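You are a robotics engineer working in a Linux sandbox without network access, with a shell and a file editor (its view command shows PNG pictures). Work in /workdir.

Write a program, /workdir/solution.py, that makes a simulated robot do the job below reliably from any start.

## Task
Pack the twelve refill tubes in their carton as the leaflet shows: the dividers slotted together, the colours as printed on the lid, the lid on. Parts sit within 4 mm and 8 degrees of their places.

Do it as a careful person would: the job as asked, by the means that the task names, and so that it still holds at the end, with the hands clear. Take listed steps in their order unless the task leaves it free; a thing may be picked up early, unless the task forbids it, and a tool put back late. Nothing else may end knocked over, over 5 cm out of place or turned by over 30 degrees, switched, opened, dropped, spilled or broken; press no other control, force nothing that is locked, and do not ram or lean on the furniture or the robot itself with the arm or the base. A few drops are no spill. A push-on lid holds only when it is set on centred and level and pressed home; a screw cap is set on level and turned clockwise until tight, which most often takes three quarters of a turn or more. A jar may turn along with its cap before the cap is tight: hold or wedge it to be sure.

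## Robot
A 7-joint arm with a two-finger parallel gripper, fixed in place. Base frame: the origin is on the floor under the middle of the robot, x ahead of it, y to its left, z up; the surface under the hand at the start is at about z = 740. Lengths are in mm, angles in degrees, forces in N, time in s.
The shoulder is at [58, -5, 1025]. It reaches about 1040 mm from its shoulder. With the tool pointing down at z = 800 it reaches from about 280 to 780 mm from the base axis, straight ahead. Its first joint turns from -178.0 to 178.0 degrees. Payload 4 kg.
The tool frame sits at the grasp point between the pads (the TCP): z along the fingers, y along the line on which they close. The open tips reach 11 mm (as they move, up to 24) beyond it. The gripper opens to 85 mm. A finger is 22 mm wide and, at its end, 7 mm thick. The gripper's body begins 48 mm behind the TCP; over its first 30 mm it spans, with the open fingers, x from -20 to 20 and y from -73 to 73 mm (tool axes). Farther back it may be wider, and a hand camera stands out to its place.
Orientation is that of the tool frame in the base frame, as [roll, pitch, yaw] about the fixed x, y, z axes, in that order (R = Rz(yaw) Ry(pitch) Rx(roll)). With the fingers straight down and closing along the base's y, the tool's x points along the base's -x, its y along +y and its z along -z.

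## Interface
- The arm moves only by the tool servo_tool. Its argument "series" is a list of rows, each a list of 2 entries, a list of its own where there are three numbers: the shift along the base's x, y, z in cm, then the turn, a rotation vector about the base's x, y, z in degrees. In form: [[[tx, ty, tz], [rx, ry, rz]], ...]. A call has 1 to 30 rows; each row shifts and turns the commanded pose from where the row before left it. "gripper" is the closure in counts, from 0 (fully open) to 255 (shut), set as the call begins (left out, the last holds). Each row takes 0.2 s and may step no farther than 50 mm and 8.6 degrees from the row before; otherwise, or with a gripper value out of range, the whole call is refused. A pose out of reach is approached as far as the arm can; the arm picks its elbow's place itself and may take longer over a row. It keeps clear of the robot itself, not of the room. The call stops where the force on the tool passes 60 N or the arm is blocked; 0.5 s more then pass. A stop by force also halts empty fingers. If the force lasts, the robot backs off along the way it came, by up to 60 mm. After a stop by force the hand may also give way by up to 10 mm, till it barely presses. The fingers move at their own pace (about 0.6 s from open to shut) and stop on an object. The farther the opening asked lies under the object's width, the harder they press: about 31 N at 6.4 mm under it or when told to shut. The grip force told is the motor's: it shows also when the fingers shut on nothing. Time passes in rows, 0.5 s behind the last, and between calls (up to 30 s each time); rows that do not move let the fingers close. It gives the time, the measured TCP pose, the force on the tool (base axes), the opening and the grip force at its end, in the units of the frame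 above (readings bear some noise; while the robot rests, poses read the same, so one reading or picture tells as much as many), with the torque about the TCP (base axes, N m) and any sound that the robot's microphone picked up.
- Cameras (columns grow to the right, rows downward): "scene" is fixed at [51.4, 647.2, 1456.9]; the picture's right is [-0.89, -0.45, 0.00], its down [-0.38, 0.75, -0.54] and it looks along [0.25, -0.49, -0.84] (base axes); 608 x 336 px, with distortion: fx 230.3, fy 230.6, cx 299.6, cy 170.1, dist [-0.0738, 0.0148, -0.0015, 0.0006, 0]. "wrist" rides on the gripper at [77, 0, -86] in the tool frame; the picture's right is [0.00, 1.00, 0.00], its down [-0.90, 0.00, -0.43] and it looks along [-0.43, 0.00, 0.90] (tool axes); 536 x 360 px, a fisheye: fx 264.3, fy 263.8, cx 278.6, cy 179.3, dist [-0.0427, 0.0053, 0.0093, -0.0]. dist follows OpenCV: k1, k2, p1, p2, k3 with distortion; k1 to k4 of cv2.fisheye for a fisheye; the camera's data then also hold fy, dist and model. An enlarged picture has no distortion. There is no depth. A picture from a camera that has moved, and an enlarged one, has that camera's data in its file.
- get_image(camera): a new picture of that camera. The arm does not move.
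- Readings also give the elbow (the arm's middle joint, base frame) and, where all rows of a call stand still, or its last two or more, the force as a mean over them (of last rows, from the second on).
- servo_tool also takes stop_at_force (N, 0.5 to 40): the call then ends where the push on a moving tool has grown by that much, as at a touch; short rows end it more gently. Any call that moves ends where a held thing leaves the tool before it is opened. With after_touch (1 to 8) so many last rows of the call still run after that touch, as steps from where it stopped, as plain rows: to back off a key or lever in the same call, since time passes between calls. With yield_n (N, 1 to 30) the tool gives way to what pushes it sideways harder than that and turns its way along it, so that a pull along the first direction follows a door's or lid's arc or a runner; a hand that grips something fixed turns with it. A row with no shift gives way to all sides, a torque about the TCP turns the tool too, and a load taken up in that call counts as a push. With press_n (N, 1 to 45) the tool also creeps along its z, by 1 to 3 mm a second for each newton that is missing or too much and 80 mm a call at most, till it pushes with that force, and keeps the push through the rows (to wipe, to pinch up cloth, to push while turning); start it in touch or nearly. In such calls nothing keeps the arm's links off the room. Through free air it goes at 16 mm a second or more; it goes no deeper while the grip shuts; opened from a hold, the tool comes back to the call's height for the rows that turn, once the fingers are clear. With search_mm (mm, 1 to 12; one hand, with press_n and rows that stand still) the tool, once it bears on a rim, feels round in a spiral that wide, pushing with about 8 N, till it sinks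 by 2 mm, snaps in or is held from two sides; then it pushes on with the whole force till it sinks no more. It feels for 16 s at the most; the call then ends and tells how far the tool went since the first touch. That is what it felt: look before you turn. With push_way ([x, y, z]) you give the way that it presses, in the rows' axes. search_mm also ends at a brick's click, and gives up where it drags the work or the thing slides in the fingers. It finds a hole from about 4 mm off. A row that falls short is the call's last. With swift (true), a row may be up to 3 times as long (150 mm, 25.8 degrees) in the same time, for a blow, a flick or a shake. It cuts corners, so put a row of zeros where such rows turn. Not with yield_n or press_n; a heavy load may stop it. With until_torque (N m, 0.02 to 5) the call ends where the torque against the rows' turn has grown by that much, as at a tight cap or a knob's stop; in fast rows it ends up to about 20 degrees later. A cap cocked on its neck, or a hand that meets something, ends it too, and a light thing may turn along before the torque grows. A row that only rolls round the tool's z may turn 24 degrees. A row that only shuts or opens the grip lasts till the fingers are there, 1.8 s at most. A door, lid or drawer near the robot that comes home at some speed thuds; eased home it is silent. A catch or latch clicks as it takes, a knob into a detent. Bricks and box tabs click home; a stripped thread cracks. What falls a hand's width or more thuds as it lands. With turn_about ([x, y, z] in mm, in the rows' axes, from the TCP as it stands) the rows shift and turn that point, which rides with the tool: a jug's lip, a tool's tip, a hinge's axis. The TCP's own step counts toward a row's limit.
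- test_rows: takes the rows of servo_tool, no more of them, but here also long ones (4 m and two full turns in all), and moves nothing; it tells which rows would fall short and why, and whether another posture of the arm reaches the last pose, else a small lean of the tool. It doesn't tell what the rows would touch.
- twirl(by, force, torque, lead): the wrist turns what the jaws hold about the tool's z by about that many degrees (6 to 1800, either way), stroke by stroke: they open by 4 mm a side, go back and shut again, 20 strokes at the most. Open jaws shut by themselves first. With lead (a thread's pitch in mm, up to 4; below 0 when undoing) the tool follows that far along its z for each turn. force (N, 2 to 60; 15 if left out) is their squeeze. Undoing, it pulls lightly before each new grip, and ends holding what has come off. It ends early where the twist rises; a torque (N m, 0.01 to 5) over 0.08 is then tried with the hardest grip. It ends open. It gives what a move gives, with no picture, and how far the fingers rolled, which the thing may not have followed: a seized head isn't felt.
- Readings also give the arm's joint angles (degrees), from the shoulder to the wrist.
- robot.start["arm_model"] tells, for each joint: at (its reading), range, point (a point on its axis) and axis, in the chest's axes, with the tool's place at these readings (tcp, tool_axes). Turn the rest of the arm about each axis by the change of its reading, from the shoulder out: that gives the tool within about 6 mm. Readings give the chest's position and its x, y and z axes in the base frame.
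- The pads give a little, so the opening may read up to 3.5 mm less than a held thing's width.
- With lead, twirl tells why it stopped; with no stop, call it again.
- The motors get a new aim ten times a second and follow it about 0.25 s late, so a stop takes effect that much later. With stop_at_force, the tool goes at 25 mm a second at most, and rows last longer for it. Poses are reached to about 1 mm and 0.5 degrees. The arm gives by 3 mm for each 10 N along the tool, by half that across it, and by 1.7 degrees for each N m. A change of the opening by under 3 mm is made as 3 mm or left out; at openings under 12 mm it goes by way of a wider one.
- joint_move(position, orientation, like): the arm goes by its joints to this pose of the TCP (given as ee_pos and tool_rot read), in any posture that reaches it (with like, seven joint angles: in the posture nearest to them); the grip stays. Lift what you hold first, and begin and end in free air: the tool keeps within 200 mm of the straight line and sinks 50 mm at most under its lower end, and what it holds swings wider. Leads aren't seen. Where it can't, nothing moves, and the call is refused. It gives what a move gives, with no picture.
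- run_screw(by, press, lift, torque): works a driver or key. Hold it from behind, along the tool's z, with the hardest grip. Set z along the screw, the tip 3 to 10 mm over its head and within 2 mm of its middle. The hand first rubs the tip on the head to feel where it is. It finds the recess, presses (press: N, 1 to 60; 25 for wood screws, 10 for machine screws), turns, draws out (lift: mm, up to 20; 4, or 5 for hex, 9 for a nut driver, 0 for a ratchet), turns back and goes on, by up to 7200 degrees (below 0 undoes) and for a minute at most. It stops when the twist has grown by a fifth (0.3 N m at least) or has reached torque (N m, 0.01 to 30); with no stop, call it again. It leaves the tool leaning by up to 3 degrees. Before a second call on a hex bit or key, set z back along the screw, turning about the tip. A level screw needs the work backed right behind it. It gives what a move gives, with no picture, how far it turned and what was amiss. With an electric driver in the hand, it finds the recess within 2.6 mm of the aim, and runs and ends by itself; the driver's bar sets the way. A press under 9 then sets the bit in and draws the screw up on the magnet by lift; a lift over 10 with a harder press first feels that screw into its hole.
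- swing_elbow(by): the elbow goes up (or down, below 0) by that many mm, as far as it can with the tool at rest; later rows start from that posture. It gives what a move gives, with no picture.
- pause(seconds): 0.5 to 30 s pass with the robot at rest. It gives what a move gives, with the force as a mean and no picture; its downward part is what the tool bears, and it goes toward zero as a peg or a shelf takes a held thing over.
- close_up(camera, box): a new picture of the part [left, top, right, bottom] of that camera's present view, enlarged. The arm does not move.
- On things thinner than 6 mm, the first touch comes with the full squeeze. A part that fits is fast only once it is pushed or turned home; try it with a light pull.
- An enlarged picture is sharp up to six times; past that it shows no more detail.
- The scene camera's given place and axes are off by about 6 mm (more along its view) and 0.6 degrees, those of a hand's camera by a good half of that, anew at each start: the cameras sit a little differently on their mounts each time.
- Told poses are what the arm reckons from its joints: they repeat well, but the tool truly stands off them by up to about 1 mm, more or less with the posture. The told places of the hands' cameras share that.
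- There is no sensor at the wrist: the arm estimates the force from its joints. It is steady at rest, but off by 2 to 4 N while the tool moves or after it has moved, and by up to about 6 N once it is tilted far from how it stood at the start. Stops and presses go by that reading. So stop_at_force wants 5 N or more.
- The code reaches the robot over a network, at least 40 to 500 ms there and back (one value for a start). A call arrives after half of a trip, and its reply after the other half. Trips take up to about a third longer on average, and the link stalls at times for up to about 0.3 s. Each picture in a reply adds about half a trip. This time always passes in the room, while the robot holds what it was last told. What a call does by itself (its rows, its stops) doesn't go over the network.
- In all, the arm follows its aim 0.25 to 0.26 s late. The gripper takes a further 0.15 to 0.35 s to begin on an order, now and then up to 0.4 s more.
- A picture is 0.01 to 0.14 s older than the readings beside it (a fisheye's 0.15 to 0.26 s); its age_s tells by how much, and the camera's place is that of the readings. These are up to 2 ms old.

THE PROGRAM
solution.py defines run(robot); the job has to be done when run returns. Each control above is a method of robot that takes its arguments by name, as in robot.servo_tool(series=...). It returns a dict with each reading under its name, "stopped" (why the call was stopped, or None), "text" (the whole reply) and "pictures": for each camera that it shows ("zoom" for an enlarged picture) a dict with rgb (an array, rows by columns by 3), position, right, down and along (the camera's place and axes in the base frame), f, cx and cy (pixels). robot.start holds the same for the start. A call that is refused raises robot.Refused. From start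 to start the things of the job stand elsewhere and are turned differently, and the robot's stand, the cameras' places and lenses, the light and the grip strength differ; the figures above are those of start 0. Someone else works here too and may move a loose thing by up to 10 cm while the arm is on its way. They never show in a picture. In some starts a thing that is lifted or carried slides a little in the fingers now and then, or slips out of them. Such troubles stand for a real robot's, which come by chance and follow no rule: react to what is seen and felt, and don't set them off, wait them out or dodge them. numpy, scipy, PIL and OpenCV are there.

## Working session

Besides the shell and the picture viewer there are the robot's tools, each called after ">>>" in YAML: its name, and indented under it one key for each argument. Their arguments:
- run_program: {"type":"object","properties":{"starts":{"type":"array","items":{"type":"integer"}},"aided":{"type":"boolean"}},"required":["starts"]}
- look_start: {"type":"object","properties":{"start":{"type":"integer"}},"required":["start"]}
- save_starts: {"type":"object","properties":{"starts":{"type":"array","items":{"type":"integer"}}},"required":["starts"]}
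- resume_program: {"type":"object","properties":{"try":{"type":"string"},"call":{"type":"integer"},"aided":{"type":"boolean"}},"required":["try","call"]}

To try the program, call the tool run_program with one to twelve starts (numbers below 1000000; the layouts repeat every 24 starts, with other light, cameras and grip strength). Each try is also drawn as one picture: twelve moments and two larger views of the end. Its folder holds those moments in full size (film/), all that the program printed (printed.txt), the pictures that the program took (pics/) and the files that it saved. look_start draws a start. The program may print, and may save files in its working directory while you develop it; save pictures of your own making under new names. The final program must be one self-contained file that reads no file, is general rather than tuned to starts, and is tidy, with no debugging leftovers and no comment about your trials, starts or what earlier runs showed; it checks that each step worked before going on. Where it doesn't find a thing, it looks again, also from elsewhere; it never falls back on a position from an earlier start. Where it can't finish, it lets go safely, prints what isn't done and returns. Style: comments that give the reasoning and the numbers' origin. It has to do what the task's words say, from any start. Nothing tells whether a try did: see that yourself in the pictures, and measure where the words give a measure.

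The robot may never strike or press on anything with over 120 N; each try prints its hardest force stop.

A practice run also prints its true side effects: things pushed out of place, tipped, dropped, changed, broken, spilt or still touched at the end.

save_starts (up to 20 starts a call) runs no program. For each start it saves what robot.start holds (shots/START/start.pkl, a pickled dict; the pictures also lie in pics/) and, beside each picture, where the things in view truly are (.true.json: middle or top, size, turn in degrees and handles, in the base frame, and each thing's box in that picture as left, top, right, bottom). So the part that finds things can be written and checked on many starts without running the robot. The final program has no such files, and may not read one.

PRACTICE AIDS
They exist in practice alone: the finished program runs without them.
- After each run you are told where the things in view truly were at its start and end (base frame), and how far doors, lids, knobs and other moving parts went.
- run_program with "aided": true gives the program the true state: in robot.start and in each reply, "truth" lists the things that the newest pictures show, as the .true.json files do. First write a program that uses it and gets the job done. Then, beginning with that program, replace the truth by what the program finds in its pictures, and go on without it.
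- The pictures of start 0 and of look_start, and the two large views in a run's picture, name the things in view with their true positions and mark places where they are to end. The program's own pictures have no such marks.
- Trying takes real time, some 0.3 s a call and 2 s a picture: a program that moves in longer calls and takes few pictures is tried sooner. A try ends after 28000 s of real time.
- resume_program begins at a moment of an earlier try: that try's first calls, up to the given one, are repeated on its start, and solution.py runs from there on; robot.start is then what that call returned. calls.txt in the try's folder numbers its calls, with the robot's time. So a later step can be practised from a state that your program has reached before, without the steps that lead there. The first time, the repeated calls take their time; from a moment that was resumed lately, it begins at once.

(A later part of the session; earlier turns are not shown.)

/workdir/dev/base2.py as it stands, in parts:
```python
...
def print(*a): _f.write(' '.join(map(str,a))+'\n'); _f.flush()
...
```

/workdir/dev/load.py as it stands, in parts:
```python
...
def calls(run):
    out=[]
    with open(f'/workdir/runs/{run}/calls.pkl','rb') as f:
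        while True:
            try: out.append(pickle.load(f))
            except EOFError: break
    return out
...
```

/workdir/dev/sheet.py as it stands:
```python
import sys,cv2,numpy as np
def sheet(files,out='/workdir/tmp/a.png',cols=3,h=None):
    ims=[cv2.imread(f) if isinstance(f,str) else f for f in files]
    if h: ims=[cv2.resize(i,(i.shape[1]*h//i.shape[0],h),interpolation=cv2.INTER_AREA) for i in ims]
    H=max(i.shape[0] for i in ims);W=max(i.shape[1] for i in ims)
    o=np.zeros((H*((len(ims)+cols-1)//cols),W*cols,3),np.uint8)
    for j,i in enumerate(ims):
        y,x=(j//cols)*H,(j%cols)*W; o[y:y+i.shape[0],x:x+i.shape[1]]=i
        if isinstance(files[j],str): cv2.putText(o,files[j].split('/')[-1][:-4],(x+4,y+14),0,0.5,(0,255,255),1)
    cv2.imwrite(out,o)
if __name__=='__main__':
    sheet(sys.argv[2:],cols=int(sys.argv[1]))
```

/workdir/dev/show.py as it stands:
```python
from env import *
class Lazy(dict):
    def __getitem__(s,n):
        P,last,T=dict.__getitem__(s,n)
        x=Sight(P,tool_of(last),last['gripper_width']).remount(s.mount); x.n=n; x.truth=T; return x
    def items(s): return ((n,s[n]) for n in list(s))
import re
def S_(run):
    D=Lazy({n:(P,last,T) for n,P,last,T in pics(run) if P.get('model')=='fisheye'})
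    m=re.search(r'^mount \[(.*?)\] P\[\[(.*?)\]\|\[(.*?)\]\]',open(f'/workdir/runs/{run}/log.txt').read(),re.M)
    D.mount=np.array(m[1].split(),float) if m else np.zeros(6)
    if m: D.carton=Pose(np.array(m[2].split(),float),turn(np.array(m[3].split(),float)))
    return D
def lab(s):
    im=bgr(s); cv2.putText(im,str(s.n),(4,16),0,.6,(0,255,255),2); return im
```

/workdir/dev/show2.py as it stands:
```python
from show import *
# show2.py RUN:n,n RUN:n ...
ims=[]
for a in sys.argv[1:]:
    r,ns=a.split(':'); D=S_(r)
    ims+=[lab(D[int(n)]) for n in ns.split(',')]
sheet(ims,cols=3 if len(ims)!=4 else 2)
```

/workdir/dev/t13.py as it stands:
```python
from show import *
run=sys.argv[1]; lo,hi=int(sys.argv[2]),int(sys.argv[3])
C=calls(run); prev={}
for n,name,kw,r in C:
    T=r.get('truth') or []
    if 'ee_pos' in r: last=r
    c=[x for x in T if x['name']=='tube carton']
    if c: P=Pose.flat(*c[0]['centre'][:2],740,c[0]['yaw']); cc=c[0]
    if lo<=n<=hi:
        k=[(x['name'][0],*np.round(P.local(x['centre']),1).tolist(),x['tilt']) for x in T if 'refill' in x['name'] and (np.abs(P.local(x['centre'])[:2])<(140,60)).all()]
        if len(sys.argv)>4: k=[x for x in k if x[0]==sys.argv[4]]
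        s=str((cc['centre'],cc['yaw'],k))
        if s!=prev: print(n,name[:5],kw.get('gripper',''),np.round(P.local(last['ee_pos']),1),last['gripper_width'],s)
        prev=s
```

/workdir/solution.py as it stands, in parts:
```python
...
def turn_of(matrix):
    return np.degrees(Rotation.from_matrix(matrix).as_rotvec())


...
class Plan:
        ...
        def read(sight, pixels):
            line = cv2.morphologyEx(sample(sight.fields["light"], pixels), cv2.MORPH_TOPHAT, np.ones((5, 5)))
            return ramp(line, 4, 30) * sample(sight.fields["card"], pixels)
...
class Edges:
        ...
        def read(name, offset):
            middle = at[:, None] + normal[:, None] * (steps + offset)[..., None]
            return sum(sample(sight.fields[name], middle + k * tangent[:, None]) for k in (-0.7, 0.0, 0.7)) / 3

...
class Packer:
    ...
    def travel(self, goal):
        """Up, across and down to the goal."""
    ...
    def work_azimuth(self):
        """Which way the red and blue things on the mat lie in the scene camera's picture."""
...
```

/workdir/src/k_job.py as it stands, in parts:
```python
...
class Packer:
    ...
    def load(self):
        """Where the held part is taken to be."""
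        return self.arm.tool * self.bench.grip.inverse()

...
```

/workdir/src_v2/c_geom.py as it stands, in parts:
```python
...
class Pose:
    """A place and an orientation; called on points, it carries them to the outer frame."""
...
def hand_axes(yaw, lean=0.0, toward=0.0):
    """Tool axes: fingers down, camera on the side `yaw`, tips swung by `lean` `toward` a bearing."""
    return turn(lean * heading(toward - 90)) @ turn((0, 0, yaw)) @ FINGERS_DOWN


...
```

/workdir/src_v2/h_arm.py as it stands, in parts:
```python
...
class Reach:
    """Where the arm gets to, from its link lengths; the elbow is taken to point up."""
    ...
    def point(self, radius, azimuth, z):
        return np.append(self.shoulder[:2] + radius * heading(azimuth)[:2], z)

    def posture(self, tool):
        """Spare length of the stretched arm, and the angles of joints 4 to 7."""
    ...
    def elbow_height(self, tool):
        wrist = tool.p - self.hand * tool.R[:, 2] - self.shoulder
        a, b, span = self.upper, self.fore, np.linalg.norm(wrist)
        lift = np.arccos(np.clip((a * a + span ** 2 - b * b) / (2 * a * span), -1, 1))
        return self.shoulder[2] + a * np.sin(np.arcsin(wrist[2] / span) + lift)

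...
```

```bash
cd /workdir; grep -v '^  ' runs/024_start23/log.txt | cut -c1-200 | tail -70
```

```text
TAKE blue tube P[[ 383.8 -625.8  771. ]|[0. 0. 0.]] True
HELD 224 blue tube P[[ 394.3 -528.8  873.2]|[-0.1 -0.2  5.7]]
left blue tube 11.0 10.6
placed [-0.39  0.72  0.  ]
plan red tube P[[  35.5 -307.8  771. ]|[0. 0. 0.]] 16.1 [0. 0. 0.] [ 0.    0.   25.46]
TAKE red tube P[[  35.5 -307.8  771. ]|[0. 0. 0.]] True
HELD 240 red tube P[[ 350.3 -525.4  872.5]|[-0.1  0.1 75.3]]
HELD 242 red tube P[[ 319.8 -585.9  873. ]|[-0.1  0.3 75.5]]
left red tube 29.0 28.7
placed [-0.77  0.22  0.  ]
plan red tube P[[ 114.3 -409.9  771. ]|[0. 0. 0.]] 19.4 [  0. -10.   0.] [-3.53  2.04 25.11]
TAKE red tube P[[ 114.3 -409.9  771. ]|[0. 0. 0.]] True
HELD 258 red tube P[[ 573.  -498.4  873.1]|[ 0.1 -0.3 25.7]]
left red tube 33.0 32.6
placed [0.31 1.03 0.  ]
plan blue tube P[[ 280.4 -453.9  771. ]|[0. 0. 0.]] 9.3 [ -0. -10.   0.] [-2.04  3.53 25.11]
TAKE blue tube P[[ 280.4 -453.9  771. ]|[0. 0. 0.]] True
HELD 274 blue tube P[[ 529.3 -495.   873.5]|[ -0.2   0.1 105.4]]
left blue tube 12.0 11.4
placed [-0.25  0.07  0.  ]
plan yellow tube P[[ 554.2 -294.5  771. ]|[0. 0. 0.]] 9.4 [  0. -10.   0.] [-3.53  2.04 25.11]
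TAKE yellow tube P[[ 554.2 -294.5  771. ]|[0. 0. 0.]] True
HELD 290 yellow tube P[[ 485.8 -491.4  872.5]|[  0.4  -0.1 -54.4]]
left yellow tube 23.0 22.5
placed [-0.11 -0.07  0.  ]
plan yellow tube P[[ 383.8 -404.2  771. ]|[0. 0. 0.]] 9.6 [  0. -10.   0.] [-2.62  3.12 25.11]
TAKE yellow tube P[[ 383.8 -404.2  771. ]|[0. 0. 0.]] True
HELD 306 yellow tube P[[ 440.9 -487.9  872.5]|[  0.1  -0.1 -34.1]]
left yellow tube 24.0 24.6
placed [-0.18  0.02  0.  ]
plan red tube P[[ 175.1 -492.8  771. ]|[0. 0. 0.]] 9.8 [  0. -10.   0.] [-0.71  4.01 25.11]
TAKE red tube P[[ 175.1 -492.8  771. ]|[0. 0. 0.]] True
PRINT Again: the red tube slipped out of the fingers
search carton P[[ 460.9 -511.3  741. ]|[  0.   0. 175.]] 0.44
plan red tube P[[ 311.  -508.1  771. ]|[0. 0. 0.]] 11.5 [  0. -10.   0.] [-4.07 -0.   25.11]
TAKE red tube P[[ 311.  -508.1  771. ]|[0. 0. 0.]] True
PRINT Again: the red tube was not where it had been seen
plan red tube P[[ 310.1 -508.7  771. ]|[0. 0. 0.]] 10.4 [  0. -10.   0.] [-4.07 -0.   25.11]
TAKE red tube P[[ 310.1 -508.7  771. ]|[0. 0. 0.]] True
PRINT Again: the red tube was not where it had been seen
plan red tube P[[ 310.2 -508.2  771. ]|[0. 0. 0.]] 10.4 [  0. -10.   0.] [-4.07 -0.   25.11]
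TAKE red tube P[[ 310.2 -508.2  771. ]|[0. 0. 0.]] True
PRINT Again: the red tube was not where it had been seen
plan red tube P[[ 310.  -508.1  771. ]|[0. 0. 0.]] 10.1 [  0. -10.   0.] [-4.07 -0.   25.11]
TAKE red tube P[[ 310.  -508.1  771. ]|[0. 0. 0.]] True
PRINT Again: the red tube was not where it had been seen
plan red tube P[[ 310.1 -508.2  771. ]|[0. 0. 0.]] 10.2 [  0. -10.   0.] [-4.07 -0.   25.11]
TAKE red tube P[[ 310.1 -508.2  771. ]|[0. 0. 0.]] True
PRINT Again: the red tube was not where it had been seen
plan red tube P[[ 309.8 -508.5  771. ]|[0. 0. 0.]] 10.1 [  0. -10.   0.] [-4.07 -0.   25.11]
TAKE red tube P[[ 309.8 -508.5  771. ]|[0. 0. 0.]] True
PRINT Again: the red tube was not where it had been seen
plan red tube P[[ 310. -508.  771.]|[0. 0. 0.]] 10.1 [  0. -10.   0.] [-4.07 -0.   25.11]
TAKE red tube P[[ 310. -508.  771.]|[0. 0. 0.]] True
PRINT Again: the red tube was not where it had been seen
plan red tube P[[ 310.2 -508.3  771. ]|[0. 0. 0.]] 10.4 [  0. -10.   0.] [-4.07 -0.   25.11]
TAKE red tube P[[ 310.2 -508.3  771. ]|[0. 0. 0.]] True
PRINT Again: the red tube was not where it had been seen
plan red tube P[[ 309.9 -508.6  771. ]|[0. 0. 0.]] 10.1 [  0. -10.   0.] [-4.07 -0.   25.11]
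TAKE red tube P[[ 309.9 -508.6  771. ]|[0. 0. 0.]] True
PRINT Again: the red tube was not where it had been seen
plan red tube P[[ 310.2 -508.6  771. ]|[0. 0. 0.]] 10.4 [  0. -10.   0.] [-4.07 -0.   25.11]
TAKE red tube P[[ 310.2 -508.6  771. ]|[0. 0. 0.]] True
PRINT Again: the red tube was not where it had been seen
plan red tube P[[ 310.2 -508.5  771. ]|[0. 0. 0.]] 10.4 [  0. -10.   0.] [-4.07 -0.   25.11]
TAKE red tube P[[ 310.2 -508.5  771. ]|[0. 0. 0.]] True
PRINT Again: the red tube was not where it had been seen
PRINT Stopped: a red tube would not go in
PRINT Not packed: red tube, blue tube, lid
real 527.3 cpu 55.3
```

```bash
cd /workdir; grep -n -A40 'TAKE red tube P\[\[ 175.1' runs/024_start23/log.txt | cut -c1-220 | head -70
```

```text
586:TAKE red tube P[[ 175.1 -492.8  771. ]|[0. 0. 0.]] True
587-  #313 servo 1 grip=112 t551 440.4 -484.3 853.3 | -179 -9 -84 F 0 0 0 w 48.3 g0 q -38 46 19 75 -10 51 -27 
588-  #314 servo 9  t554 174.2 -488.7 861.5 | -180 -10 -80 F 0 0 0 w 48.3 g0 q -68 31 12 102 -10 36 5 
589-  #315 get_image wrist
590-  fit red tube [-0.16  0.    0.  ] [0. 0. 0.] [21 14 13] [21 15 14] True
591-  fit blue tube [-9.1   0.76  0.  ] [0. 0. 0.] [19 17 14] [19 17 14] True
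592-  fit red tube [0. 0. 0.] [0. 0. 0.] [21 14 13] [21 15 14] True
593-  #316 servo 2  t555 174.4 -488.8 861.3 | 179 -10 -80 F 0 0 0 w 48.3 g0 q -68 31 12 102 -10 36 5 
594-  #317 servo 18 stop=8 t559 174.3 -488.8 796.1 | 179 -10 -79 F 0 0 1 w 48.3 g0 q -70 38 9 105 -12 26 8 
595-  #318 get_image wrist
596-  fit red tube [0.06 0.1  0.  ] [0. 0. 0.] [18 14 11] [18 15 13] True
597-  #319 servo 1 grip=255 t561 174.4 -489.0 796.4 | 179 -10 -79 F 0 0 1 w 31.3 g21 q -70 38 9 105 -12 26 8 
598-  #320 servo 10  t564 174.6 -488.8 898.4 | 179 -10 -79 F 0 0 0 w 31.3 g21 q -67 28 13 99 -9 42 5 
599-  #321 servo 8  t566 348.3 -490.0 898.2 | 179 -9 -83 F 0 0 0 w 0.00 g17 q -47 37 17 84 -8 51 -18 heard: thud | stopped in row 6: the held thing left the tool; the commanded pose is now the measured one
600-PRINT Again: the red tube slipped out of the fingers
601-  #322 servo 9  t568 338.2 -462.5 1061.6 | 179 -35 -59 F 0 0 0 w 0.00 g16 q -48 9 12 103 -4 31 4 
602-  #323 get_image wrist
603-search carton P[[ 460.9 -511.3  741. ]|[  0.   0. 175.]] 0.44
604-  fit carton [-1.48  0.74  0.  ] [0.   0.   0.66] [34 43 24 10] [34 43 24 10] True
605-  #324 servo 5  t572 243.4 -423.6 1061.1 | -179 -24 -66 F 0 0 0 w 0.00 g17 q -52 4 16 104 -3 46 3 
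606-  #325 get_image wrist
607-  #326 servo 5  t573 339.8 -367.3 1060.7 | 179 -24 -52 F 0 0 0 w 0.00 g17 q -43 4 10 104 -1 46 1 
608-  #327 get_image wrist
609-  fit red tube [2.24 2.54 0.  ] [0. 0. 0.] [35  5 13] [40 33 28] True
610-plan red tube P[[ 311.  -508.1  771. ]|[0. 0. 0.]] 11.5 [  0. -10.   0.] [-4.07 -0.   25.11]
611-TAKE red tube P[[ 311.  -508.1  771. ]|[0. 0. 0.]] True
612-  #328 servo 1 grip=112 t576 339.5 -367.5 1060.7 | 180 -24 -52 F 0 0 0 w 47.5 g0 q -43 4 10 104 -1 46 1 
613-  #329 servo 11  t579 306.8 -508.5 861.8 | -179 -9 0 F 0 0 0 w 47.5 g0 q -72 42 -5 80 -6 53 72 
614-  #330 get_image wrist
615-  fit red tube [1.78 0.37 0.  ] [0. 0. 0.] [8 0 5] [21 15 14] False
616-  fit red tube [ 1.55 -0.75  0.  ] [0. 0. 0.] [12  0  7] [22 15 14] False
617-  fit red tube [ 1.55 -0.75  0.  ] [0. 0. 0.] [12  0  7] [22 15 14] False
618-PRINT Again: the red tube was not where it had been seen
619-  #331 servo 14  t583 211.1 -431.2 1061.5 | 179 -24 -70 F 0 0 0 w 47.5 g0 q -60 4 11 104 -1 47 1 
620-  #332 get_image wrist
621-  fit red tube [1.37 0.06 0.  ] [0. 0. 0.] [17  7  6] [20 17 14] True
622-plan red tube P[[ 310.1 -508.7  771. ]|[0. 0. 0.]] 10.4 [  0. -10.   0.] [-4.07 -0.   25.11]
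623-TAKE red tube P[[ 310.1 -508.7  771. ]|[0. 0. 0.]] True
624-  #333 servo 14  t587 306.9 -508.5 861.6 | -179 -10 0 F 0 0 0 w 47.5 g0 q -71 42 -3 81 -8 53 73 
625-  #334 get_image wrist
626-  fit red tube [ 2.81 -0.85  0.  ] [0. 0. 0.] [8 0 4] [21 15 14] False
```

```bash
cd /workdir/dev; python3 show2.py 024_start23:323,325,327,330; python3 t13.py 024_start23 318 332 red | cut -c1-250 | head
```

```text
318 get_i  [287.6  -3.1  56.1] 48.3 ([461.0, -512.0, 775.0], 176.0, [])
```

View /workdir/tmp/a.png

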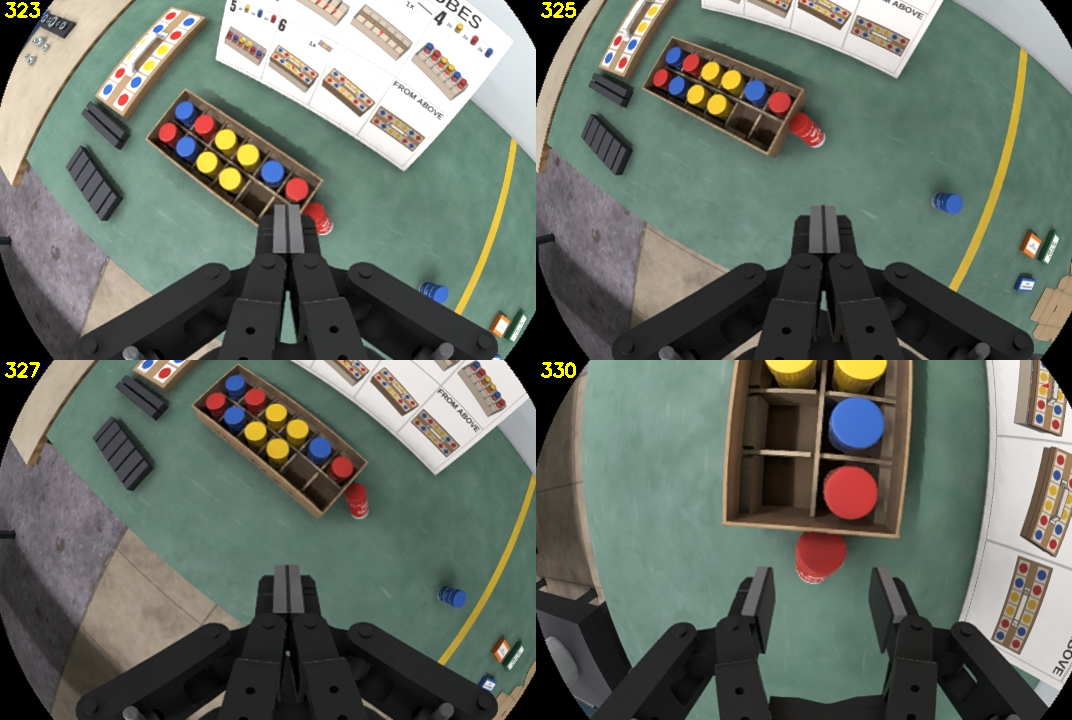

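```bash
cd /workdir; cut -c1-230 runs/024_start20/log.txt | head -40; grep -n -A14 'SLIDE' runs/024_start14/log.txt | cut -c1-200 | head -50; grep inspect runs/024_start14/log.txt | cut -c1-250
```

```text
  #1 servo 24  t6 405.2 256.5 1060.2 | -180 -20 36 F 0 0 0 w 85.1 g0 q 54 2 18 104 -1 52 2 
  #2 get_image wrist
search carton P[[242.2 392.4 740. ]|[ 0.  0. 55.]] 0.22
  fit carton [-0.48  1.34  0.  ] [0.   0.   0.02] [23 29  0 24] [27 29  6 24] True
  #3 servo 8  t10 202.7 308.7 1059.4 | 179 -8 65 F 0 0 0 w 85.1 g0 q 66 -1 1 105 0 67 0 
  #4 get_image wrist
  #5 servo 8  t14 -29.7 328.3 1060.3 | -179 -7 105 F 0 0 0 w 85.1 g0 q 116 -1 10 105 0 67 0 
  #6 get_image wrist
  #7 servo 8  t17 -32.6 367.7 1060.6 | 179 -13 104 F -1 0 -1 w 85.1 g0 q 161 -1 58 105 0 61 0 out of reach, approached as far as the arm can: row 2 (row 2: the arm would meet the robot's body; short by 11
  #8 servo 7  t18 -32.8 371.1 1060.7 | 179 -13 104 F -1 0 0 w 85.1 g0 q 161 0 58 106 0 60 0 out of reach, approached as far as the arm can: row 1 (row 1: the arm would meet the robot's body; short by 13
  #9 servo 7  t19 -33.3 370.1 1060.6 | 179 -13 104 F -1 0 0 w 85.1 g0 q 161 0 58 105 0 61 0 out of reach, approached as far as the arm can: row 1 (row 1: the arm would meet the robot's body; short by 16
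PRINT Stopped: the arm did not get through: out of reach
  #10 servo 4  t20 -32.9 370.6 1081.0 | 179 -13 104 F 0 0 0 w 85.1 g0 q 161 -1 56 102 1 64 0 
  #11 servo 3  t21 -33.4 370.3 1107.1 | 179 -13 104 F 0 0 -1 w 85.1 g0 q 161 -2 55 98 3 69 -2 out of reach, approached as far as the arm can: row 2 (row 2: the arm would meet the robot's body; short by 14
PRINT Not packed: short divider, short divider, short divider, short divider, short divider, long divider, red tube, red tube, red tube, red tube, blue tube, blue tube, blue tube, blue tube, yellow tube, yellow tube, yellow tube, 
real 12.6 cpu 2.1
613:SLIDE blue tube [-0.96 -3.7   0.  ] P[[747.  294.2 831. ]|[124.2 124.2  14.3]]
614-  #319 servo 1 grip=218 t631 648.2 162.7 925.8 | 179 0 95 F 0 0 0 w 12.1 g0 q 0 52 -39 56 31 80 62 
615-  #320 servo 7  t633 746.8 294.2 855.6 | 171 -3 90 F 0 0 0 w 12.1 g0 q 15 68 -34 30 33 76 57 
616-  #321 servo 2  t634 746.8 294.1 855.8 | 170 -3 90 F 0 -2 0 w 12.1 g0 q 15 68 -34 32 33 74 56 
617-  #322 servo 7 stop=8 t637 746.9 294.4 831.8 | 170 -3 90 F 0 0 0 w 12.1 g0 q 15 69 -34 34 33 71 55 
618-  #323 servo 5 pres=7 push=[0, 0, -1] t638 747.1 294.7 829.8 | 170 -3 90 F -1 -1 7 w 12.5 g0 q 15 69 -33 34 33 71 55 
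619-  #324 servo 2 pres=7 push=[0, 0, -1] t640 746.0 290.8 829.4 | 170 -4 90 F 0 -1 7 w 12.1 g0 q 14 68 -33 36 33 70 55 
620-  #325 servo 4  t641 746.0 290.6 850.3 | 170 -4 90 F 0 -1 0 w 12.1 g0 q 14 67 -34 33 33 73 56 
621-  #326 servo 25  t647 647.6 161.8 926.1 | 179 0 -65 F 0 0 0 w 12.1 g0 q 10 47 -10 57 7 76 -84 
622-  #327 get_image wrist
623-  #328 servo 16  t651 629.2 155.9 926.7 | 180 -20 15 F 0 -1 0 w 12.1 g0 q -2 34 -28 90 25 40 -19 
624-  #329 get_image wrist
625-  #330 servo 16  t656 648.7 161.7 926.4 | -180 0 95 F 0 0 0 w 12.1 g0 q -2 54 -46 56 36 82 60 
626-  #331 swing 0 by=300 t658 649.1 162.0 927.1 | -180 0 95 F 0 -1 0 w 12.1 g0 q 8 47 -16 57 12 76 73 out of reach, approached as far as the arm can: row 1
627-  #332 get_image wrist
--
642:SLIDE blue tube [-1.68 -4.63  0.  ] P[[748.  294.9 831. ]|[124.2 124.2  14.3]]
643-  #333 servo 1 grip=218 t660 649.1 162.0 926.8 | -180 0 95 F 0 -1 0 w 12.1 g0 q 8 47 -16 57 12 76 73 
644-  #334 servo 7  t662 747.5 295.1 855.3 | 170 -4 90 F 0 -1 0 w 12.1 g0 q 19 66 -13 31 12 72 62 
645-  #335 servo 2  t663 747.6 295.0 855.7 | 170 -4 90 F 0 -1 0 w 12.1 g0 q 19 65 -13 32 12 72 62 
646-  #336 servo 7 stop=8 t666 748.8 294.9 832.6 | 171 -3 90 F 0 -1 0 w 12.1 g0 q 20 67 -13 32 13 71 62 
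647-  #337 servo 5 pres=7 push=[0, 0, -1] t667 749.0 295.2 829.7 | 171 -3 90 F -2 -2 6 w 12.5 g0 q 20 67 -13 32 13 70 62 
648-  #338 servo 3 pres=7 push=[0, 0, -1] t669 748.2 291.2 829.4 | 170 -3 90 F 0 0 6 w 12.1 g0 q 19 67 -13 34 13 69 62 
649-  #339 servo 2 pres=7 push=[0, 0, -1] t670 747.5 291.0 829.6 | 170 -4 90 F 0 0 6 w 12.1 g0 q 19 66 -13 34 13 69 62 
650-  #340 servo 4  t671 746.3 290.2 849.4 | 170 -3 90 F 0 -1 0 w 12.1 g0 q 19 65 -13 33 13 71 62 
651-  #341 servo 25  t677 648.0 161.8 925.9 | -179 0 -64 F 0 0 0 w 12.1 g0 q 21 46 14 58 -10 75 -73 
652-  #342 get_image wrist
653-  #343 servo 16  t682 628.3 155.9 927.0 | 179 -19 15 F 0 -1 0 w 12.1 g0 q 11 31 -5 90 5 38 -4 
654-  #344 get_image wrist
655-  #345 servo 16  t686 648.2 161.4 925.1 | -179 0 95 F 0 -1 0 w 12.1 g0 q 4 49 -25 57 19 77 69 
656-  #346 get_image wrist
--
671:SLIDE blue tube [-2.21 -4.82  0.  ] P[[749.  295.3 831. ]|[124.2 124.2  14.3]]
672-  #347 servo 1 grip=218 t688 648.2 161.3 925.1 | -179 0 95 F 0 -1 0 w 12.1 g0 q 4 49 -25 57 19 77 69 
673-  #348 servo 7  t690 749.5 295.8 856.1 | 170 -3 90 F 0 0 0 w 12.1 g0 q 18 67 -21 29 21 75 60 
674-  #349 servo 2  t692 748.6 294.7 855.7 | 171 -4 90 F 0 -1 0 w 12.1 g0 q 18 67 -21 30 20 74 60 
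675-  #350 servo 7 stop=8 t694 748.8 295.1 832.4 | 170 -4 90 F 0 -1 0 w 12.1 g0 q 17 67 -21 33 21 70 59 
676-  #351 servo 5 pres=7 push=[0, 0, -1] t695 749.5 295.6 829.9 | 170 -4 90 F -2 -2 7 w 12.5 g0 q 17 67 -21 33 21 70 59 
677-  #352 servo 3 pres=7 push=[0, 0, -1] t697 747.5 291.1 829.8 | 170 -4 90 F -1 0 5 w 12.1 g0 q 17 67 -21 36 21 68 59 
678-  #353 servo 4  t698 746.5 291.0 850.3 | 170 -4 90 F 0 0 -1 w 12.1 g0 q 17 66 -21 34 20 71 60 
679-  #354 servo 25  t704 648.6 161.2 927.5 | -179 0 -64 F 0 0 0 w 12.1 g0 q 17 46 6 57 -5 75 -76 
680-  #355 get_image wrist
681-  #356 servo 16  t708 629.0 157.1 925.3 | 179 -19 15 F 0 -2 0 w 12.1 g0 q 6 32 -14 90 13 38 -10 
682-  #357 get_image wrist
683-  #358 servo 16  t713 648.2 163.2 926.0 | 179 0 95 F 0 -2 0 w 12.1 g0 q 1 50 -33 57 25 78 65 
684-  #359 get_image wrist
685-  fit carton [ 0.05 -0.17  0.  ] [ 0.    0.   -0.04] [120 108  35  46] [120 108  35  46] True
inspect [[1.4, 1.7], [0.7, 1.0], [0.5, 1.2], [1.5, 0.4], [0.8, 0.4], [0.8, 0.9], [3.7, 0.8], [1.3, 1.0], [0.1, 1.6], [0.8, 1.0], [0.1, 0.7], [0.9, 1.7]]
inspect [[1.4, 1.6], [0.3, 0.9], [0.5, 1.2], [1.5, 0.5], [0.6, 0.6], [0.7, 0.9], [4.7, 1.5], [1.2, 1.0], [0.0, 1.6], [0.8, 1.0], [0.0, 0.8], [0.9, 1.8]]
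inspect [[1.2, 1.4], [0.6, 0.9], [0.8, 1.0], [1.6, 0.6], [0.7, 0.6], [0.5, 0.9], [4.9, 2.0], [1.2, 1.0], [0.1, 1.6], [1.0, 1.1], [0.1, 0.9], [0.7, 1.9]]
inspect [[1.4, 1.5], [0.7, 1.0], [0.6, 1.0], [1.6, 0.5], [0.8, 0.6], [0.6, 0.9], [4.8, 2.0], [1.3, 1.0], [0.0, 1.7], [0.9, 1.1], [0.1, 0.7], [0.8, 1.8]]
```

```bash
cd /workdir; ls shots | wc -l; cat dev/env.py; cat dev/load.py; python3 - <<'E'
import json,glob,numpy as np
for s in range(24):
    f=glob.glob(f'/workdir/shots/{s}/**/*scene.true.json',recursive=True)
    if not f: print(s,'none'); continue
    T=json.load(open(f[0])); T=T if isinstance(T,list) else T.get('things',T)
    az=lambda x:(np.degrees(np.arctan2(x['centre'][1],x['centre'][0]-20)))
    r=lambda x:np.hypot(x['centre'][0]-20,x['centre'][1])
    k=[x for x in T if 'centre' in x and any(w in x['name'] for w in('refill','carton','divider','lid'))]
    c=[x for x in k if x['name']=='tube carton']
    print(s,'carton %.0f r%.0f'%(az(c[0]),r(c[0])) if c else '', 'az %.0f..%.0f'%(min(map(az,k)),max(map(az,k))),'r %.0f..%.0f'%(min(map(r,k)),max(map(r,k))),len(k))
E
```

```text
24
import glob
from load import *
from sheet import sheet
for _f in sorted(glob.glob('/workdir/src/*.py')): exec(compile(open(_f).read(),_f,'exec'))
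def LOG(*a): print(*a)
def tool_of(last): return Pose(last['ee_pos'],Rotation.from_euler('xyz',last['tool_rot'],degrees=True).as_matrix())
def sights(run):
    out=[]
    for n,P,last,T in pics(run):
        if P.get('model')!='fisheye': continue
        t=tool_of(last)
        s=Sight(P,t,last['gripper_width']); s.n=n; s.truth=T; out.append(s)
    return out
def bgr(s): return s.rgb[...,::-1].copy()
def dots(im,px,c=(0,255,255),k=1):
    for p in np.reshape(px,(-1,2)): cv2.circle(im,tuple(((p+.5)*k*16-8).astype(int).tolist()),12,c,-1,cv2.LINE_AA,4)
    return im
def paint(s):
    F=s.fields; o=np.zeros((s.height,s.width,3),np.float32)
    for k,c in dict(red=(0,0,255),blue=(255,60,0),yellow=(0,255,255),card=(40,90,140),mat=(0,90,0),white=(255,255,255)).items(): o+=F[k][...,None]*c
    return np.clip(o*(0.25+.75*s.clear[...,None])+(1-s.clear[...,None])*(60,0,60),0,255).astype(np.uint8)
SET=(0,1,4,5,10,14,15,17,22,23)
import pickle,numpy as np,cv2,sys,os
np.set_printoptions(precision=2,suppress=True,linewidth=200)
def calls(run):
    out=[]
    with open(f'/workdir/runs/{run}/calls.pkl','rb') as f:
        while True:
            try: out.append(pickle.load(f))
            except EOFError: break
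    return out
def pics(run):
    """(call number, picture, last reading, truth)"""
    out=[];last=None
    for n,name,kw,r in calls(run):
        if 'ee_pos' in r: last=r
        if n>0:
            for c,P in (r.get('pictures') or {}).items(): out.append((n,P,last,r.get('truth')))
    return out
0 carton 48 r672 az 1..76 r 442..899 16
1 carton 59 r638 az 19..95 r 443..770 16
2 carton 55 r556 az 1..88 r 435..757 16
3 carton 60 r464 az -3..97 r 434..814 16
4 carton 60 r596 az 14..89 r 516..882 16
5 carton 16 r580 az -41..55 r 325..684 16
6 carton 67 r539 az 14..99 r 398..697 16
7 carton 58 r588 az 16..89 r 366..728 16
8 carton 52 r625 az 7..85 r 447..730 16
9 carton 52 r689 az 13..84 r 463..766 16
10 carton 50 r615 az 6..89 r 425..863 16
11 carton 50 r528 az 2..96 r 360..688 16
12 carton 45 r587 az 7..82 r 390..769 16
13 carton 61 r667 az 14..98 r 410..787 16
14 carton 15 r726 az -30..51 r 426..750 16
15 carton 58 r595 az 13..90 r 376..699 16
16 carton 54 r598 az 2..87 r 441..825 16
17 carton 55 r645 az 20..85 r 458..749 16
18 carton 36 r554 az -1..91 r 429..774 16
19 carton 50 r521 az 10..92 r 332..738 16
20 carton 60 r446 az 9..88 r 416..644 16
21 carton 56 r571 az 6..90 r 406..817 16
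22 carton 43 r686 az 2..84 r 496..732 16
23 carton -49 r674 az -87..-25 r 308..862 16
```

```bash
cd /workdir/dev; cat > t20.py <<'E'
from env import *
import os
for run in sorted(os.listdir('/workdir/runs')):
    if run[:3] not in ('022','023','024'): continue
    try: C=calls(run)
    except Exception as e: continue
    if 'arm_model' not in C[0][3]: continue
    Q=[(n,r['joint angles']) for n,_,_,r in C if 'joint angles' in r]
    print(run,' '.join('%d/%d/%d'%(q[0],q[1],q[2]) for n,q in Q[:10]),'| max q3',max(abs(q[2]) for n,q in Q).__round__(),'max q1',max(abs(q[0]) for n,q in Q).__round__(), 'low q2',sum(q[1]<5 for n,q in Q))
R=Reach(C[0][3]); print(R.upper,R.fore,R.hand,R.shoulder)
def q2(t):
    return np.degrees(np.arccos((R.elbow_height(t)-R.shoulder[2])/R.upper)), 
for r,l,z in [(340,8,320),(380,0,320),(380,5,320),(380,8,300),(400,10,300),(400,8,320),(430,20,320),(430,12,320),(450,15,320),(540,35,320),(540,30,320),(560,35,300)]:
    t=Pose(R.point(r,0,740+z),hand_axes(0,l,0)); w=t.p-R.hand*t.R[:,2]-R.shoulder; a,b,s=R.upper,R.fore,np.linalg.norm(w)
    print(r,l,z,'q2 %.1f'%(90-np.degrees(np.arcsin(w[2]/s)+np.arccos((a*a+s*s-b*b)/(2*a*s)))),np.round(R.posture(t)))
E
python3 t20.py | cut -c1-220
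```

```text
023_start0 -22/35/-54 1/4/-31 10/0/-39 31/0/-59 46/16/-50 17/14/-41 -6/12/-27 -14/0/-25 43/48/-18 27/37/-38 | max q3 65 max q1 80 low q2 4
023_start17 -41/34/-87 -8/7/-53 -2/0/-59 19/3/-80 48/18/-57 17/16/-50 -8/13/-37 -20/0/-37 46/46/-25 30/37/-44 | max q3 88 max q1 94 low q2 5
023_start22 88/19/1 70/2/28 71/-2/25 87/-1/2 89/10/10 65/10/24 42/11/38 45/-2/38 61/49/37 56/31/17 | max q3 39 max q1 94 low q2 4
023_start5 24/27/-15 11/2/16 21/0/5 40/0/-16 43/10/-9 20/9/4 -3/10/17 -3/-1/19 27/34/16 13/20/-4 | max q3 46 max q1 59 low q2 11
024_start10 24/28/-13 37/3/4 46/0/-6 64/0/-28 70/11/-20 46/10/-7 23/10/5 20/-1/7 56/39/7 43/26/-14 | max q3 38 max q1 89 low q2 4
024_start14 23/14/-16 13/2/11 20/-1/4 38/0/-16 41/10/-10 17/10/3 -5/10/17 -4/-1/18 23/47/18 13/31/-2 | max q3 53 max q1 57 low q2 4
024_start15 -34/22/-62 8/5/-40 14/0/-46 35/0/-65 55/16/-52 28/14/-40 1/12/-29 -7/0/-28 50/39/-19 33/29/-40 | max q3 65 max q1 107 low q2 4
024_start19 -12/28/-48 27/4/-34 22/0/-30 42/0/-50 53/14/-43 27/12/-31 4/11/-17 -2/0/-15 42/29/-16 25/19/-35 | max q3 58 max q1 94 low q2 4
024_start2 -11/26/-50 10/4/-28 20/0/-37 40/0/-57 55/16/-48 27/13/-38 2/11/-24 -4/0/-22 49/34/-14 32/23/-35 | max q3 57 max q1 91 low q2 4
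024_start20 58/15/1 54/2/18 66/-1/1 116/-1/10 161/-1/58 161/0/58 161/0/58 161/-1/56 161/-2/55 | max q3 58 max q1 162 low q2 8
024_start23 -49/14/5 -64/3/-1 -58/0/-5 -37/0/-23 -39/12/-25 -63/10/-12 -83/10/4 -83/-1/9 -51/46/2 -63/32/-16 | max q3 44 max q1 95 low q2 17
024_start3 -26/37/-66 1/5/-41 12/0/-51 33/1/-69 55/18/-55 26/15/-46 0/13/-35 -12/0/-35 47/23/-22 27/12/-41 | max q3 70 max q1 101 low q2 6
420.804564035952 314.36396996222726 309.50040387702245 [  60.2     0.12 1024.6 ]
340 8 320 q2 -1.0 [282. 106.   0.  67.   0.]
380 0 320 q2 10.0 [222.  93.   0.  77.   0.]
380 5 320 q2 6.5 [242.  97.   0.  71.   0.]
380 8 300 q2 5.2 [269. 103.   0.  64.   0.]
400 10 300 q2 6.5 [264. 102.   0.  62.   0.]
400 8 320 q2 7.1 [241.  97.   0.  68.   0.]
430 20 320 q2 3.3 [275. 104.   0.  53.   0.]
430 12 320 q2 8.4 [237.  96.   0.  64.   0.]
450 15 320 q2 9.1 [237.  96.   0.  60.   0.]
540 35 320 q2 10.2 [272. 103.   0.  32.   0.]
540 30 320 q2 12.3 [245.  98.   0.  40.   0.]
560 35 300 q2 13.9 [268. 103.   0.  29.   0.]
```

```bash
cd /workdir; ls runs/024_start20 runs/024_start20/film | head -40; grep -h "robot's body" runs/*/log.txt | cut -c1-330 | head; python3 - <<'E'
import pickle
for s in range(24):
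    S=pickle.load(open(f'/workdir/shots/{s}/start.pkl','rb'))
    print(s,[round(x) for x in S['pictures']['scene']['position']],end='; ')
E
```

```text
runs/024_start20:
calls.pkl
calls.txt
film
film.png
log.txt
pics
printed.txt
solution.py

runs/024_start20/film:
00_0s.png
01_0s.png
02_5s.png
03_5s.png
04_5s.png
05_14s.png
06_14s.png
07_19s.png
08_19s.png
09_19s.png
10_22s.png
11_22s.png
  #7 servo 8  t17 -32.6 367.7 1060.6 | 179 -13 104 F -1 0 -1 w 85.1 g0 q 161 -1 58 105 0 61 0 out of reach, approached as far as the arm can: row 2 (row 2: the arm would meet the robot's body; short by 11
  #8 servo 7  t18 -32.8 371.1 1060.7 | 179 -13 104 F -1 0 0 w 85.1 g0 q 161 0 58 106 0 60 0 out of reach, approached as far as the arm can: row 1 (row 1: the arm would meet the robot's body; short by 13
  #9 servo 7  t19 -33.3 370.1 1060.6 | 179 -13 104 F -1 0 0 w 85.1 g0 q 161 0 58 105 0 61 0 out of reach, approached as far as the arm can: row 1 (row 1: the arm would meet the robot's body; short by 16
  #11 servo 3  t21 -33.4 370.3 1107.1 | 179 -13 104 F 0 0 -1 w 85.1 g0 q 161 -2 55 98 3 69 -2 out of reach, approached as far as the arm can: row 2 (row 2: the arm would meet the robot's body; short by 14
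0 [51, 647, 1457]; 1 [53, 649, 1457]; 2 [50, 498, 1456]; 3 [51, 649, 1296]; 4 [52, 649, 1456]; 5 [54, 648, 1458]; 6 [399, 647, 1297]; 7 [55, 651, 1454]; 8 [401, 500, 1456]; 9 [398, 648, 1297]; 10 [397, -496, 1458]; 11 [221, 648, 1296]; 12 [50, 648, 1456]; 13 [220, 649, 1296]; 14 [401, 647, 1457]; 15 [219, 648, 1457]; 16 [399, 498, 1456]; 17 [53, 501, 1297]; 18 [399, 649, 1456]; 19 [53, 650, 1296]; 20 [54, 650, 1297]; 21 [53, 500, 1297]; 22 [50, 648, 1456]; 23 [220, -498, 1296]; 
```

View /workdir/runs/024_start20/film.png

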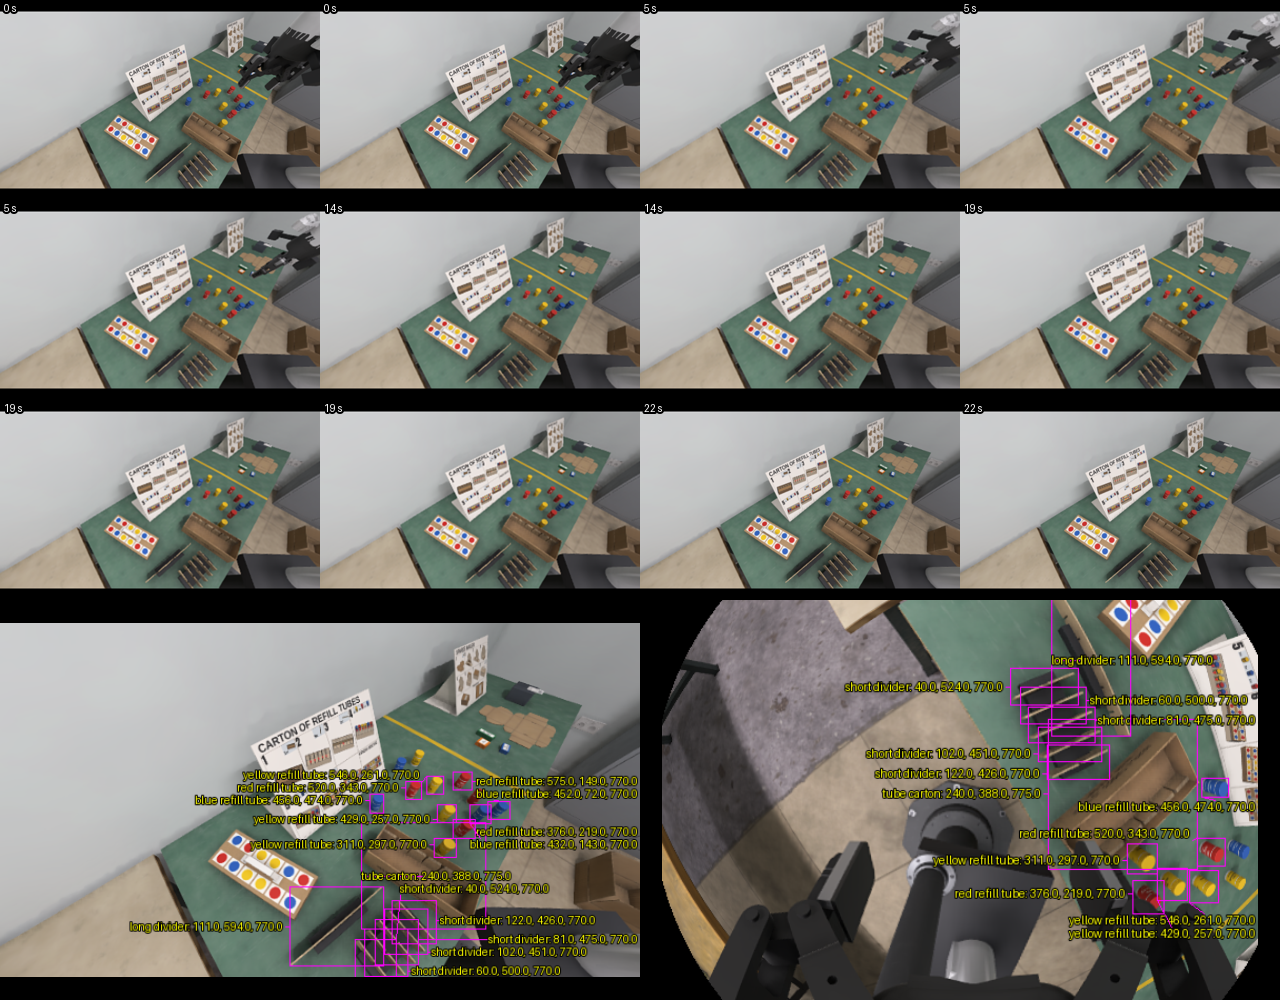

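```bash
cd /workdir; ls exp | head -30; cat > exp/body.py <<'E'

def run(robot):
    k = Packer(robot); arm = k.arm; R = k.reach
    side = np.sign(k.work_azimuth())
    def go(r, az, lean, z):
        k.travel(Pose(R.point(r, az, 740 + z), hand_axes(az, lean, az)))
    def test(poses):
        rows, before = [], arm.tool
        for pose in poses:
            rows.append([((pose.p - before.p) / 10).tolist(), turn_of(pose.R @ before.R.T).tolist()]); before = pose
        t = robot.test_rows(series=rows)['text']
        return t
    for r, lean, z in ((340, 8, 320), (400, 8, 320), (540, 35, 320), (620, 35, 320), (450, 0, 150), (600, 0, 150)):
        go(r, 40 * side, lean, z)
        t = test([Pose(R.point(r, az * side, 740 + z), hand_axes(az * side, lean, az * side)) for az in range(45, 136, 5)])
        print(r, lean, z, [round(q) for q in arm.last['joint angles']], t[:420].replace('\n', ' | '))
E
cat src/*.py exp/body.py | sed '/^ *LOG(/d; s/^\( *\)if .*: LOG(.*$//' > solution.py; python3 -c "import ast;ast.parse(open('/workdir/solution.py').read())"
```

```text
drag_b.py
drop_b.py
lib.py
lift.py
pinch.py
pinch_b.py
```

>>> run_program:
  starts: [20,17]
  aided: true

```text
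start 20: the program ran to its end; ended at 16 s after 12 calls; force stops 0; side effects: none; picture: runs/025_start20/film.png
truly, at the start (base frame, mm): tube carton middle [240.0, 388.0, 775.0], turned -126.0 degrees; short divider middle [40.0, 524.0, 770.0], turned 40.0 degrees; short divider middle [60.0, 500.0, 770.0], turned 40.0 degrees; short divider middle [81.0, 475.0, 770.0], turned 40.0 degrees; short divider middle [102.0, 451.0, 770.0], turned 40.0 degrees; short divider middle [122.0, 426.0, 770.0], turned 40.0 degrees; long divider middle [111.0, 594.0, 770.0], turned -50.0 degrees; red refill tube middle [376.0, 219.0, 770.0], turned 116.0 degrees; blue refill tube middle [452.0, 72.0, 770.0], turned 170.0 degrees; yellow refill tube middle [546.0, 261.0, 770.0], turned 90.0 degrees; yellow refill tube middle [429.0, 257.0, 770.0], turned -148.0 degrees; red refill tube middle [520.0, 343.0, 770.0], turned 32.0 degrees; blue refill tube middle [456.0, 474.0, 770.0], turned -164.0 degrees; blue refill tube middle [432.0, 143.0, 770.0], turned -85.0 degrees; red refill tube middle [575.0, 149.0, 770.0], turned -17.0 degrees; yellow refill tube middle [311.0, 297.0, 770.0], turned 82.0 degrees
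truly, at the end (base frame, mm): tube carton middle [240.0, 388.0, 775.0], turned -126.0 degrees; short divider middle [40.0, 524.0, 770.0], turned 40.0 degrees; short divider middle [60.0, 500.0, 770.0], turned 40.0 degrees; short divider middle [81.0, 475.0, 770.0], turned 40.0 degrees; short divider middle [102.0, 451.0, 770.0], turned 40.0 degrees; short divider middle [122.0, 426.0, 770.0], turned 40.0 degrees; long divider middle [111.0, 594.0, 770.0], turned -50.0 degrees; red refill tube middle [376.0, 219.0, 770.0], turned 116.0 degrees; blue refill tube middle [452.0, 72.0, 770.0], turned 170.0 degrees; yellow refill tube middle [546.0, 261.0, 770.0], turned 90.0 degrees; yellow refill tube middle [429.0, 257.0, 770.0], turned -148.0 degrees; red refill tube middle [520.0, 343.0, 770.0], turned 32.0 degrees; blue refill tube middle [456.0, 474.0, 770.0], turned -164.0 degrees; blue refill tube middle [432.0, 143.0, 770.0], turned -85.0 degrees; red refill tube middle [575.0, 149.0, 770.0], turned -17.0 degrees; yellow refill tube middle [311.0, 297.0, 770.0], turned 82.0 degrees
340 8 320 [53, -1, 14, 106, 0, 68, 0] would fall short: row 15 (row 15: the arm would meet the robot's body; short by 28.0 mm and 5.0 degrees; another posture of the arm reaches the last pose)
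400 8 320 [52, 7, 14, 97, -2, 68, 3] every row is in reach
540 35 320 [56, 10, 18, 104, -6, 32, 6] every row is in reach
620 35 320 [51, 21, 16, 89, -12, 36, 10] every row is in reach
450 0 150 [51, 29, 16, 100, -10, 52, 10] every row is in reach
600 0 150 [47, 47, 15, 64, -11, 70, 7] every row is in reach

start 17: the program ran to its end; ended at 16 s after 13 calls; force stops 0; side effects: none; picture: runs/025_start17/film.png
truly, at the start (base frame, mm): tube carton middle [392.0, 527.0, 775.0], turned 50.0 degrees; short divider middle [80.0, 633.0, 770.0], turned 45.0 degrees; short divider middle [103.0, 610.0, 770.0], turned 45.0 degrees; short divider middle [125.0, 587.0, 770.0], turned 45.0 degrees; short divider middle [148.0, 565.0, 770.0], turned 45.0 degrees; short divider middle [170.0, 542.0, 770.0], turned 45.0 degrees; long divider middle [171.0, 684.0, 770.0], turned -44.0 degrees; red refill tube middle [564.0, 515.0, 770.0], turned 135.0 degrees; blue refill tube middle [501.0, 414.0, 770.0], turned 130.0 degrees; yellow refill tube middle [565.0, 375.0, 770.0], turned 31.0 degrees; yellow refill tube middle [496.0, 189.0, 770.0], turned -34.0 degrees; red refill tube middle [546.0, 288.0, 770.0], turned 29.0 degrees; blue refill tube middle [396.0, 261.0, 770.0], turned 172.0 degrees; blue refill tube middle [655.0, 227.0, 770.0], turned 19.0 degrees; red refill tube middle [437.0, 216.0, 770.0], turned 1.0 degrees; yellow refill tube middle [320.0, 346.0, 770.0], turned -12.0 degrees
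truly, at the end (base frame, mm): tube carton middle [392.0, 527.0, 775.0], turned 50.0 degrees; short divider middle [80.0, 633.0, 770.0], turned 45.0 degrees; short divider middle [103.0, 610.0, 770.0], turned 45.0 degrees; short divider middle [125.0, 587.0, 770.0], turned 45.0 degrees; short divider middle [148.0, 565.0, 770.0], turned 45.0 degrees; short divider middle [170.0, 542.0, 770.0], turned 45.0 degrees; long divider middle [171.0, 684.0, 770.0], turned -44.0 degrees; red refill tube middle [564.0, 515.0, 770.0], turned 135.0 degrees; blue refill tube middle [501.0, 414.0, 770.0], turned 130.0 degrees; yellow refill tube middle [565.0, 375.0, 770.0], turned 31.0 degrees; yellow refill tube middle [496.0, 189.0, 770.0], turned -34.0 degrees; red refill tube middle [546.0, 288.0, 770.0], turned 29.0 degrees; blue refill tube middle [396.0, 261.0, 770.0], turned 172.0 degrees; blue refill tube middle [655.0, 227.0, 770.0], turned 19.0 degrees; red refill tube middle [437.0, 216.0, 770.0], turned 1.0 degrees; yellow refill tube middle [320.0, 346.0, 770.0], turned -12.0 degrees
340 8 320 [-20, 1, -60, 104, 0, 67, 1] would fall short: row 18 (row 18: the arm would meet the robot's body; short by 6.0 mm and 1.0 degrees; another posture of the arm reaches the last pose)
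400 8 320 [-7, 14, -59, 95, 15, 70, -14] every row is in reach
540 35 320 [-1, 16, -51, 102, 28, 35, -24] every row is in reach
620 35 320 [10, 27, -45, 88, 35, 41, -27] every row is in reach
450 0 150 [11, 36, -44, 99, 29, 57, -26] every row is in reach
600 0 150 [33, 48, -16, 64, 13, 70, -8] every row is in reach
```

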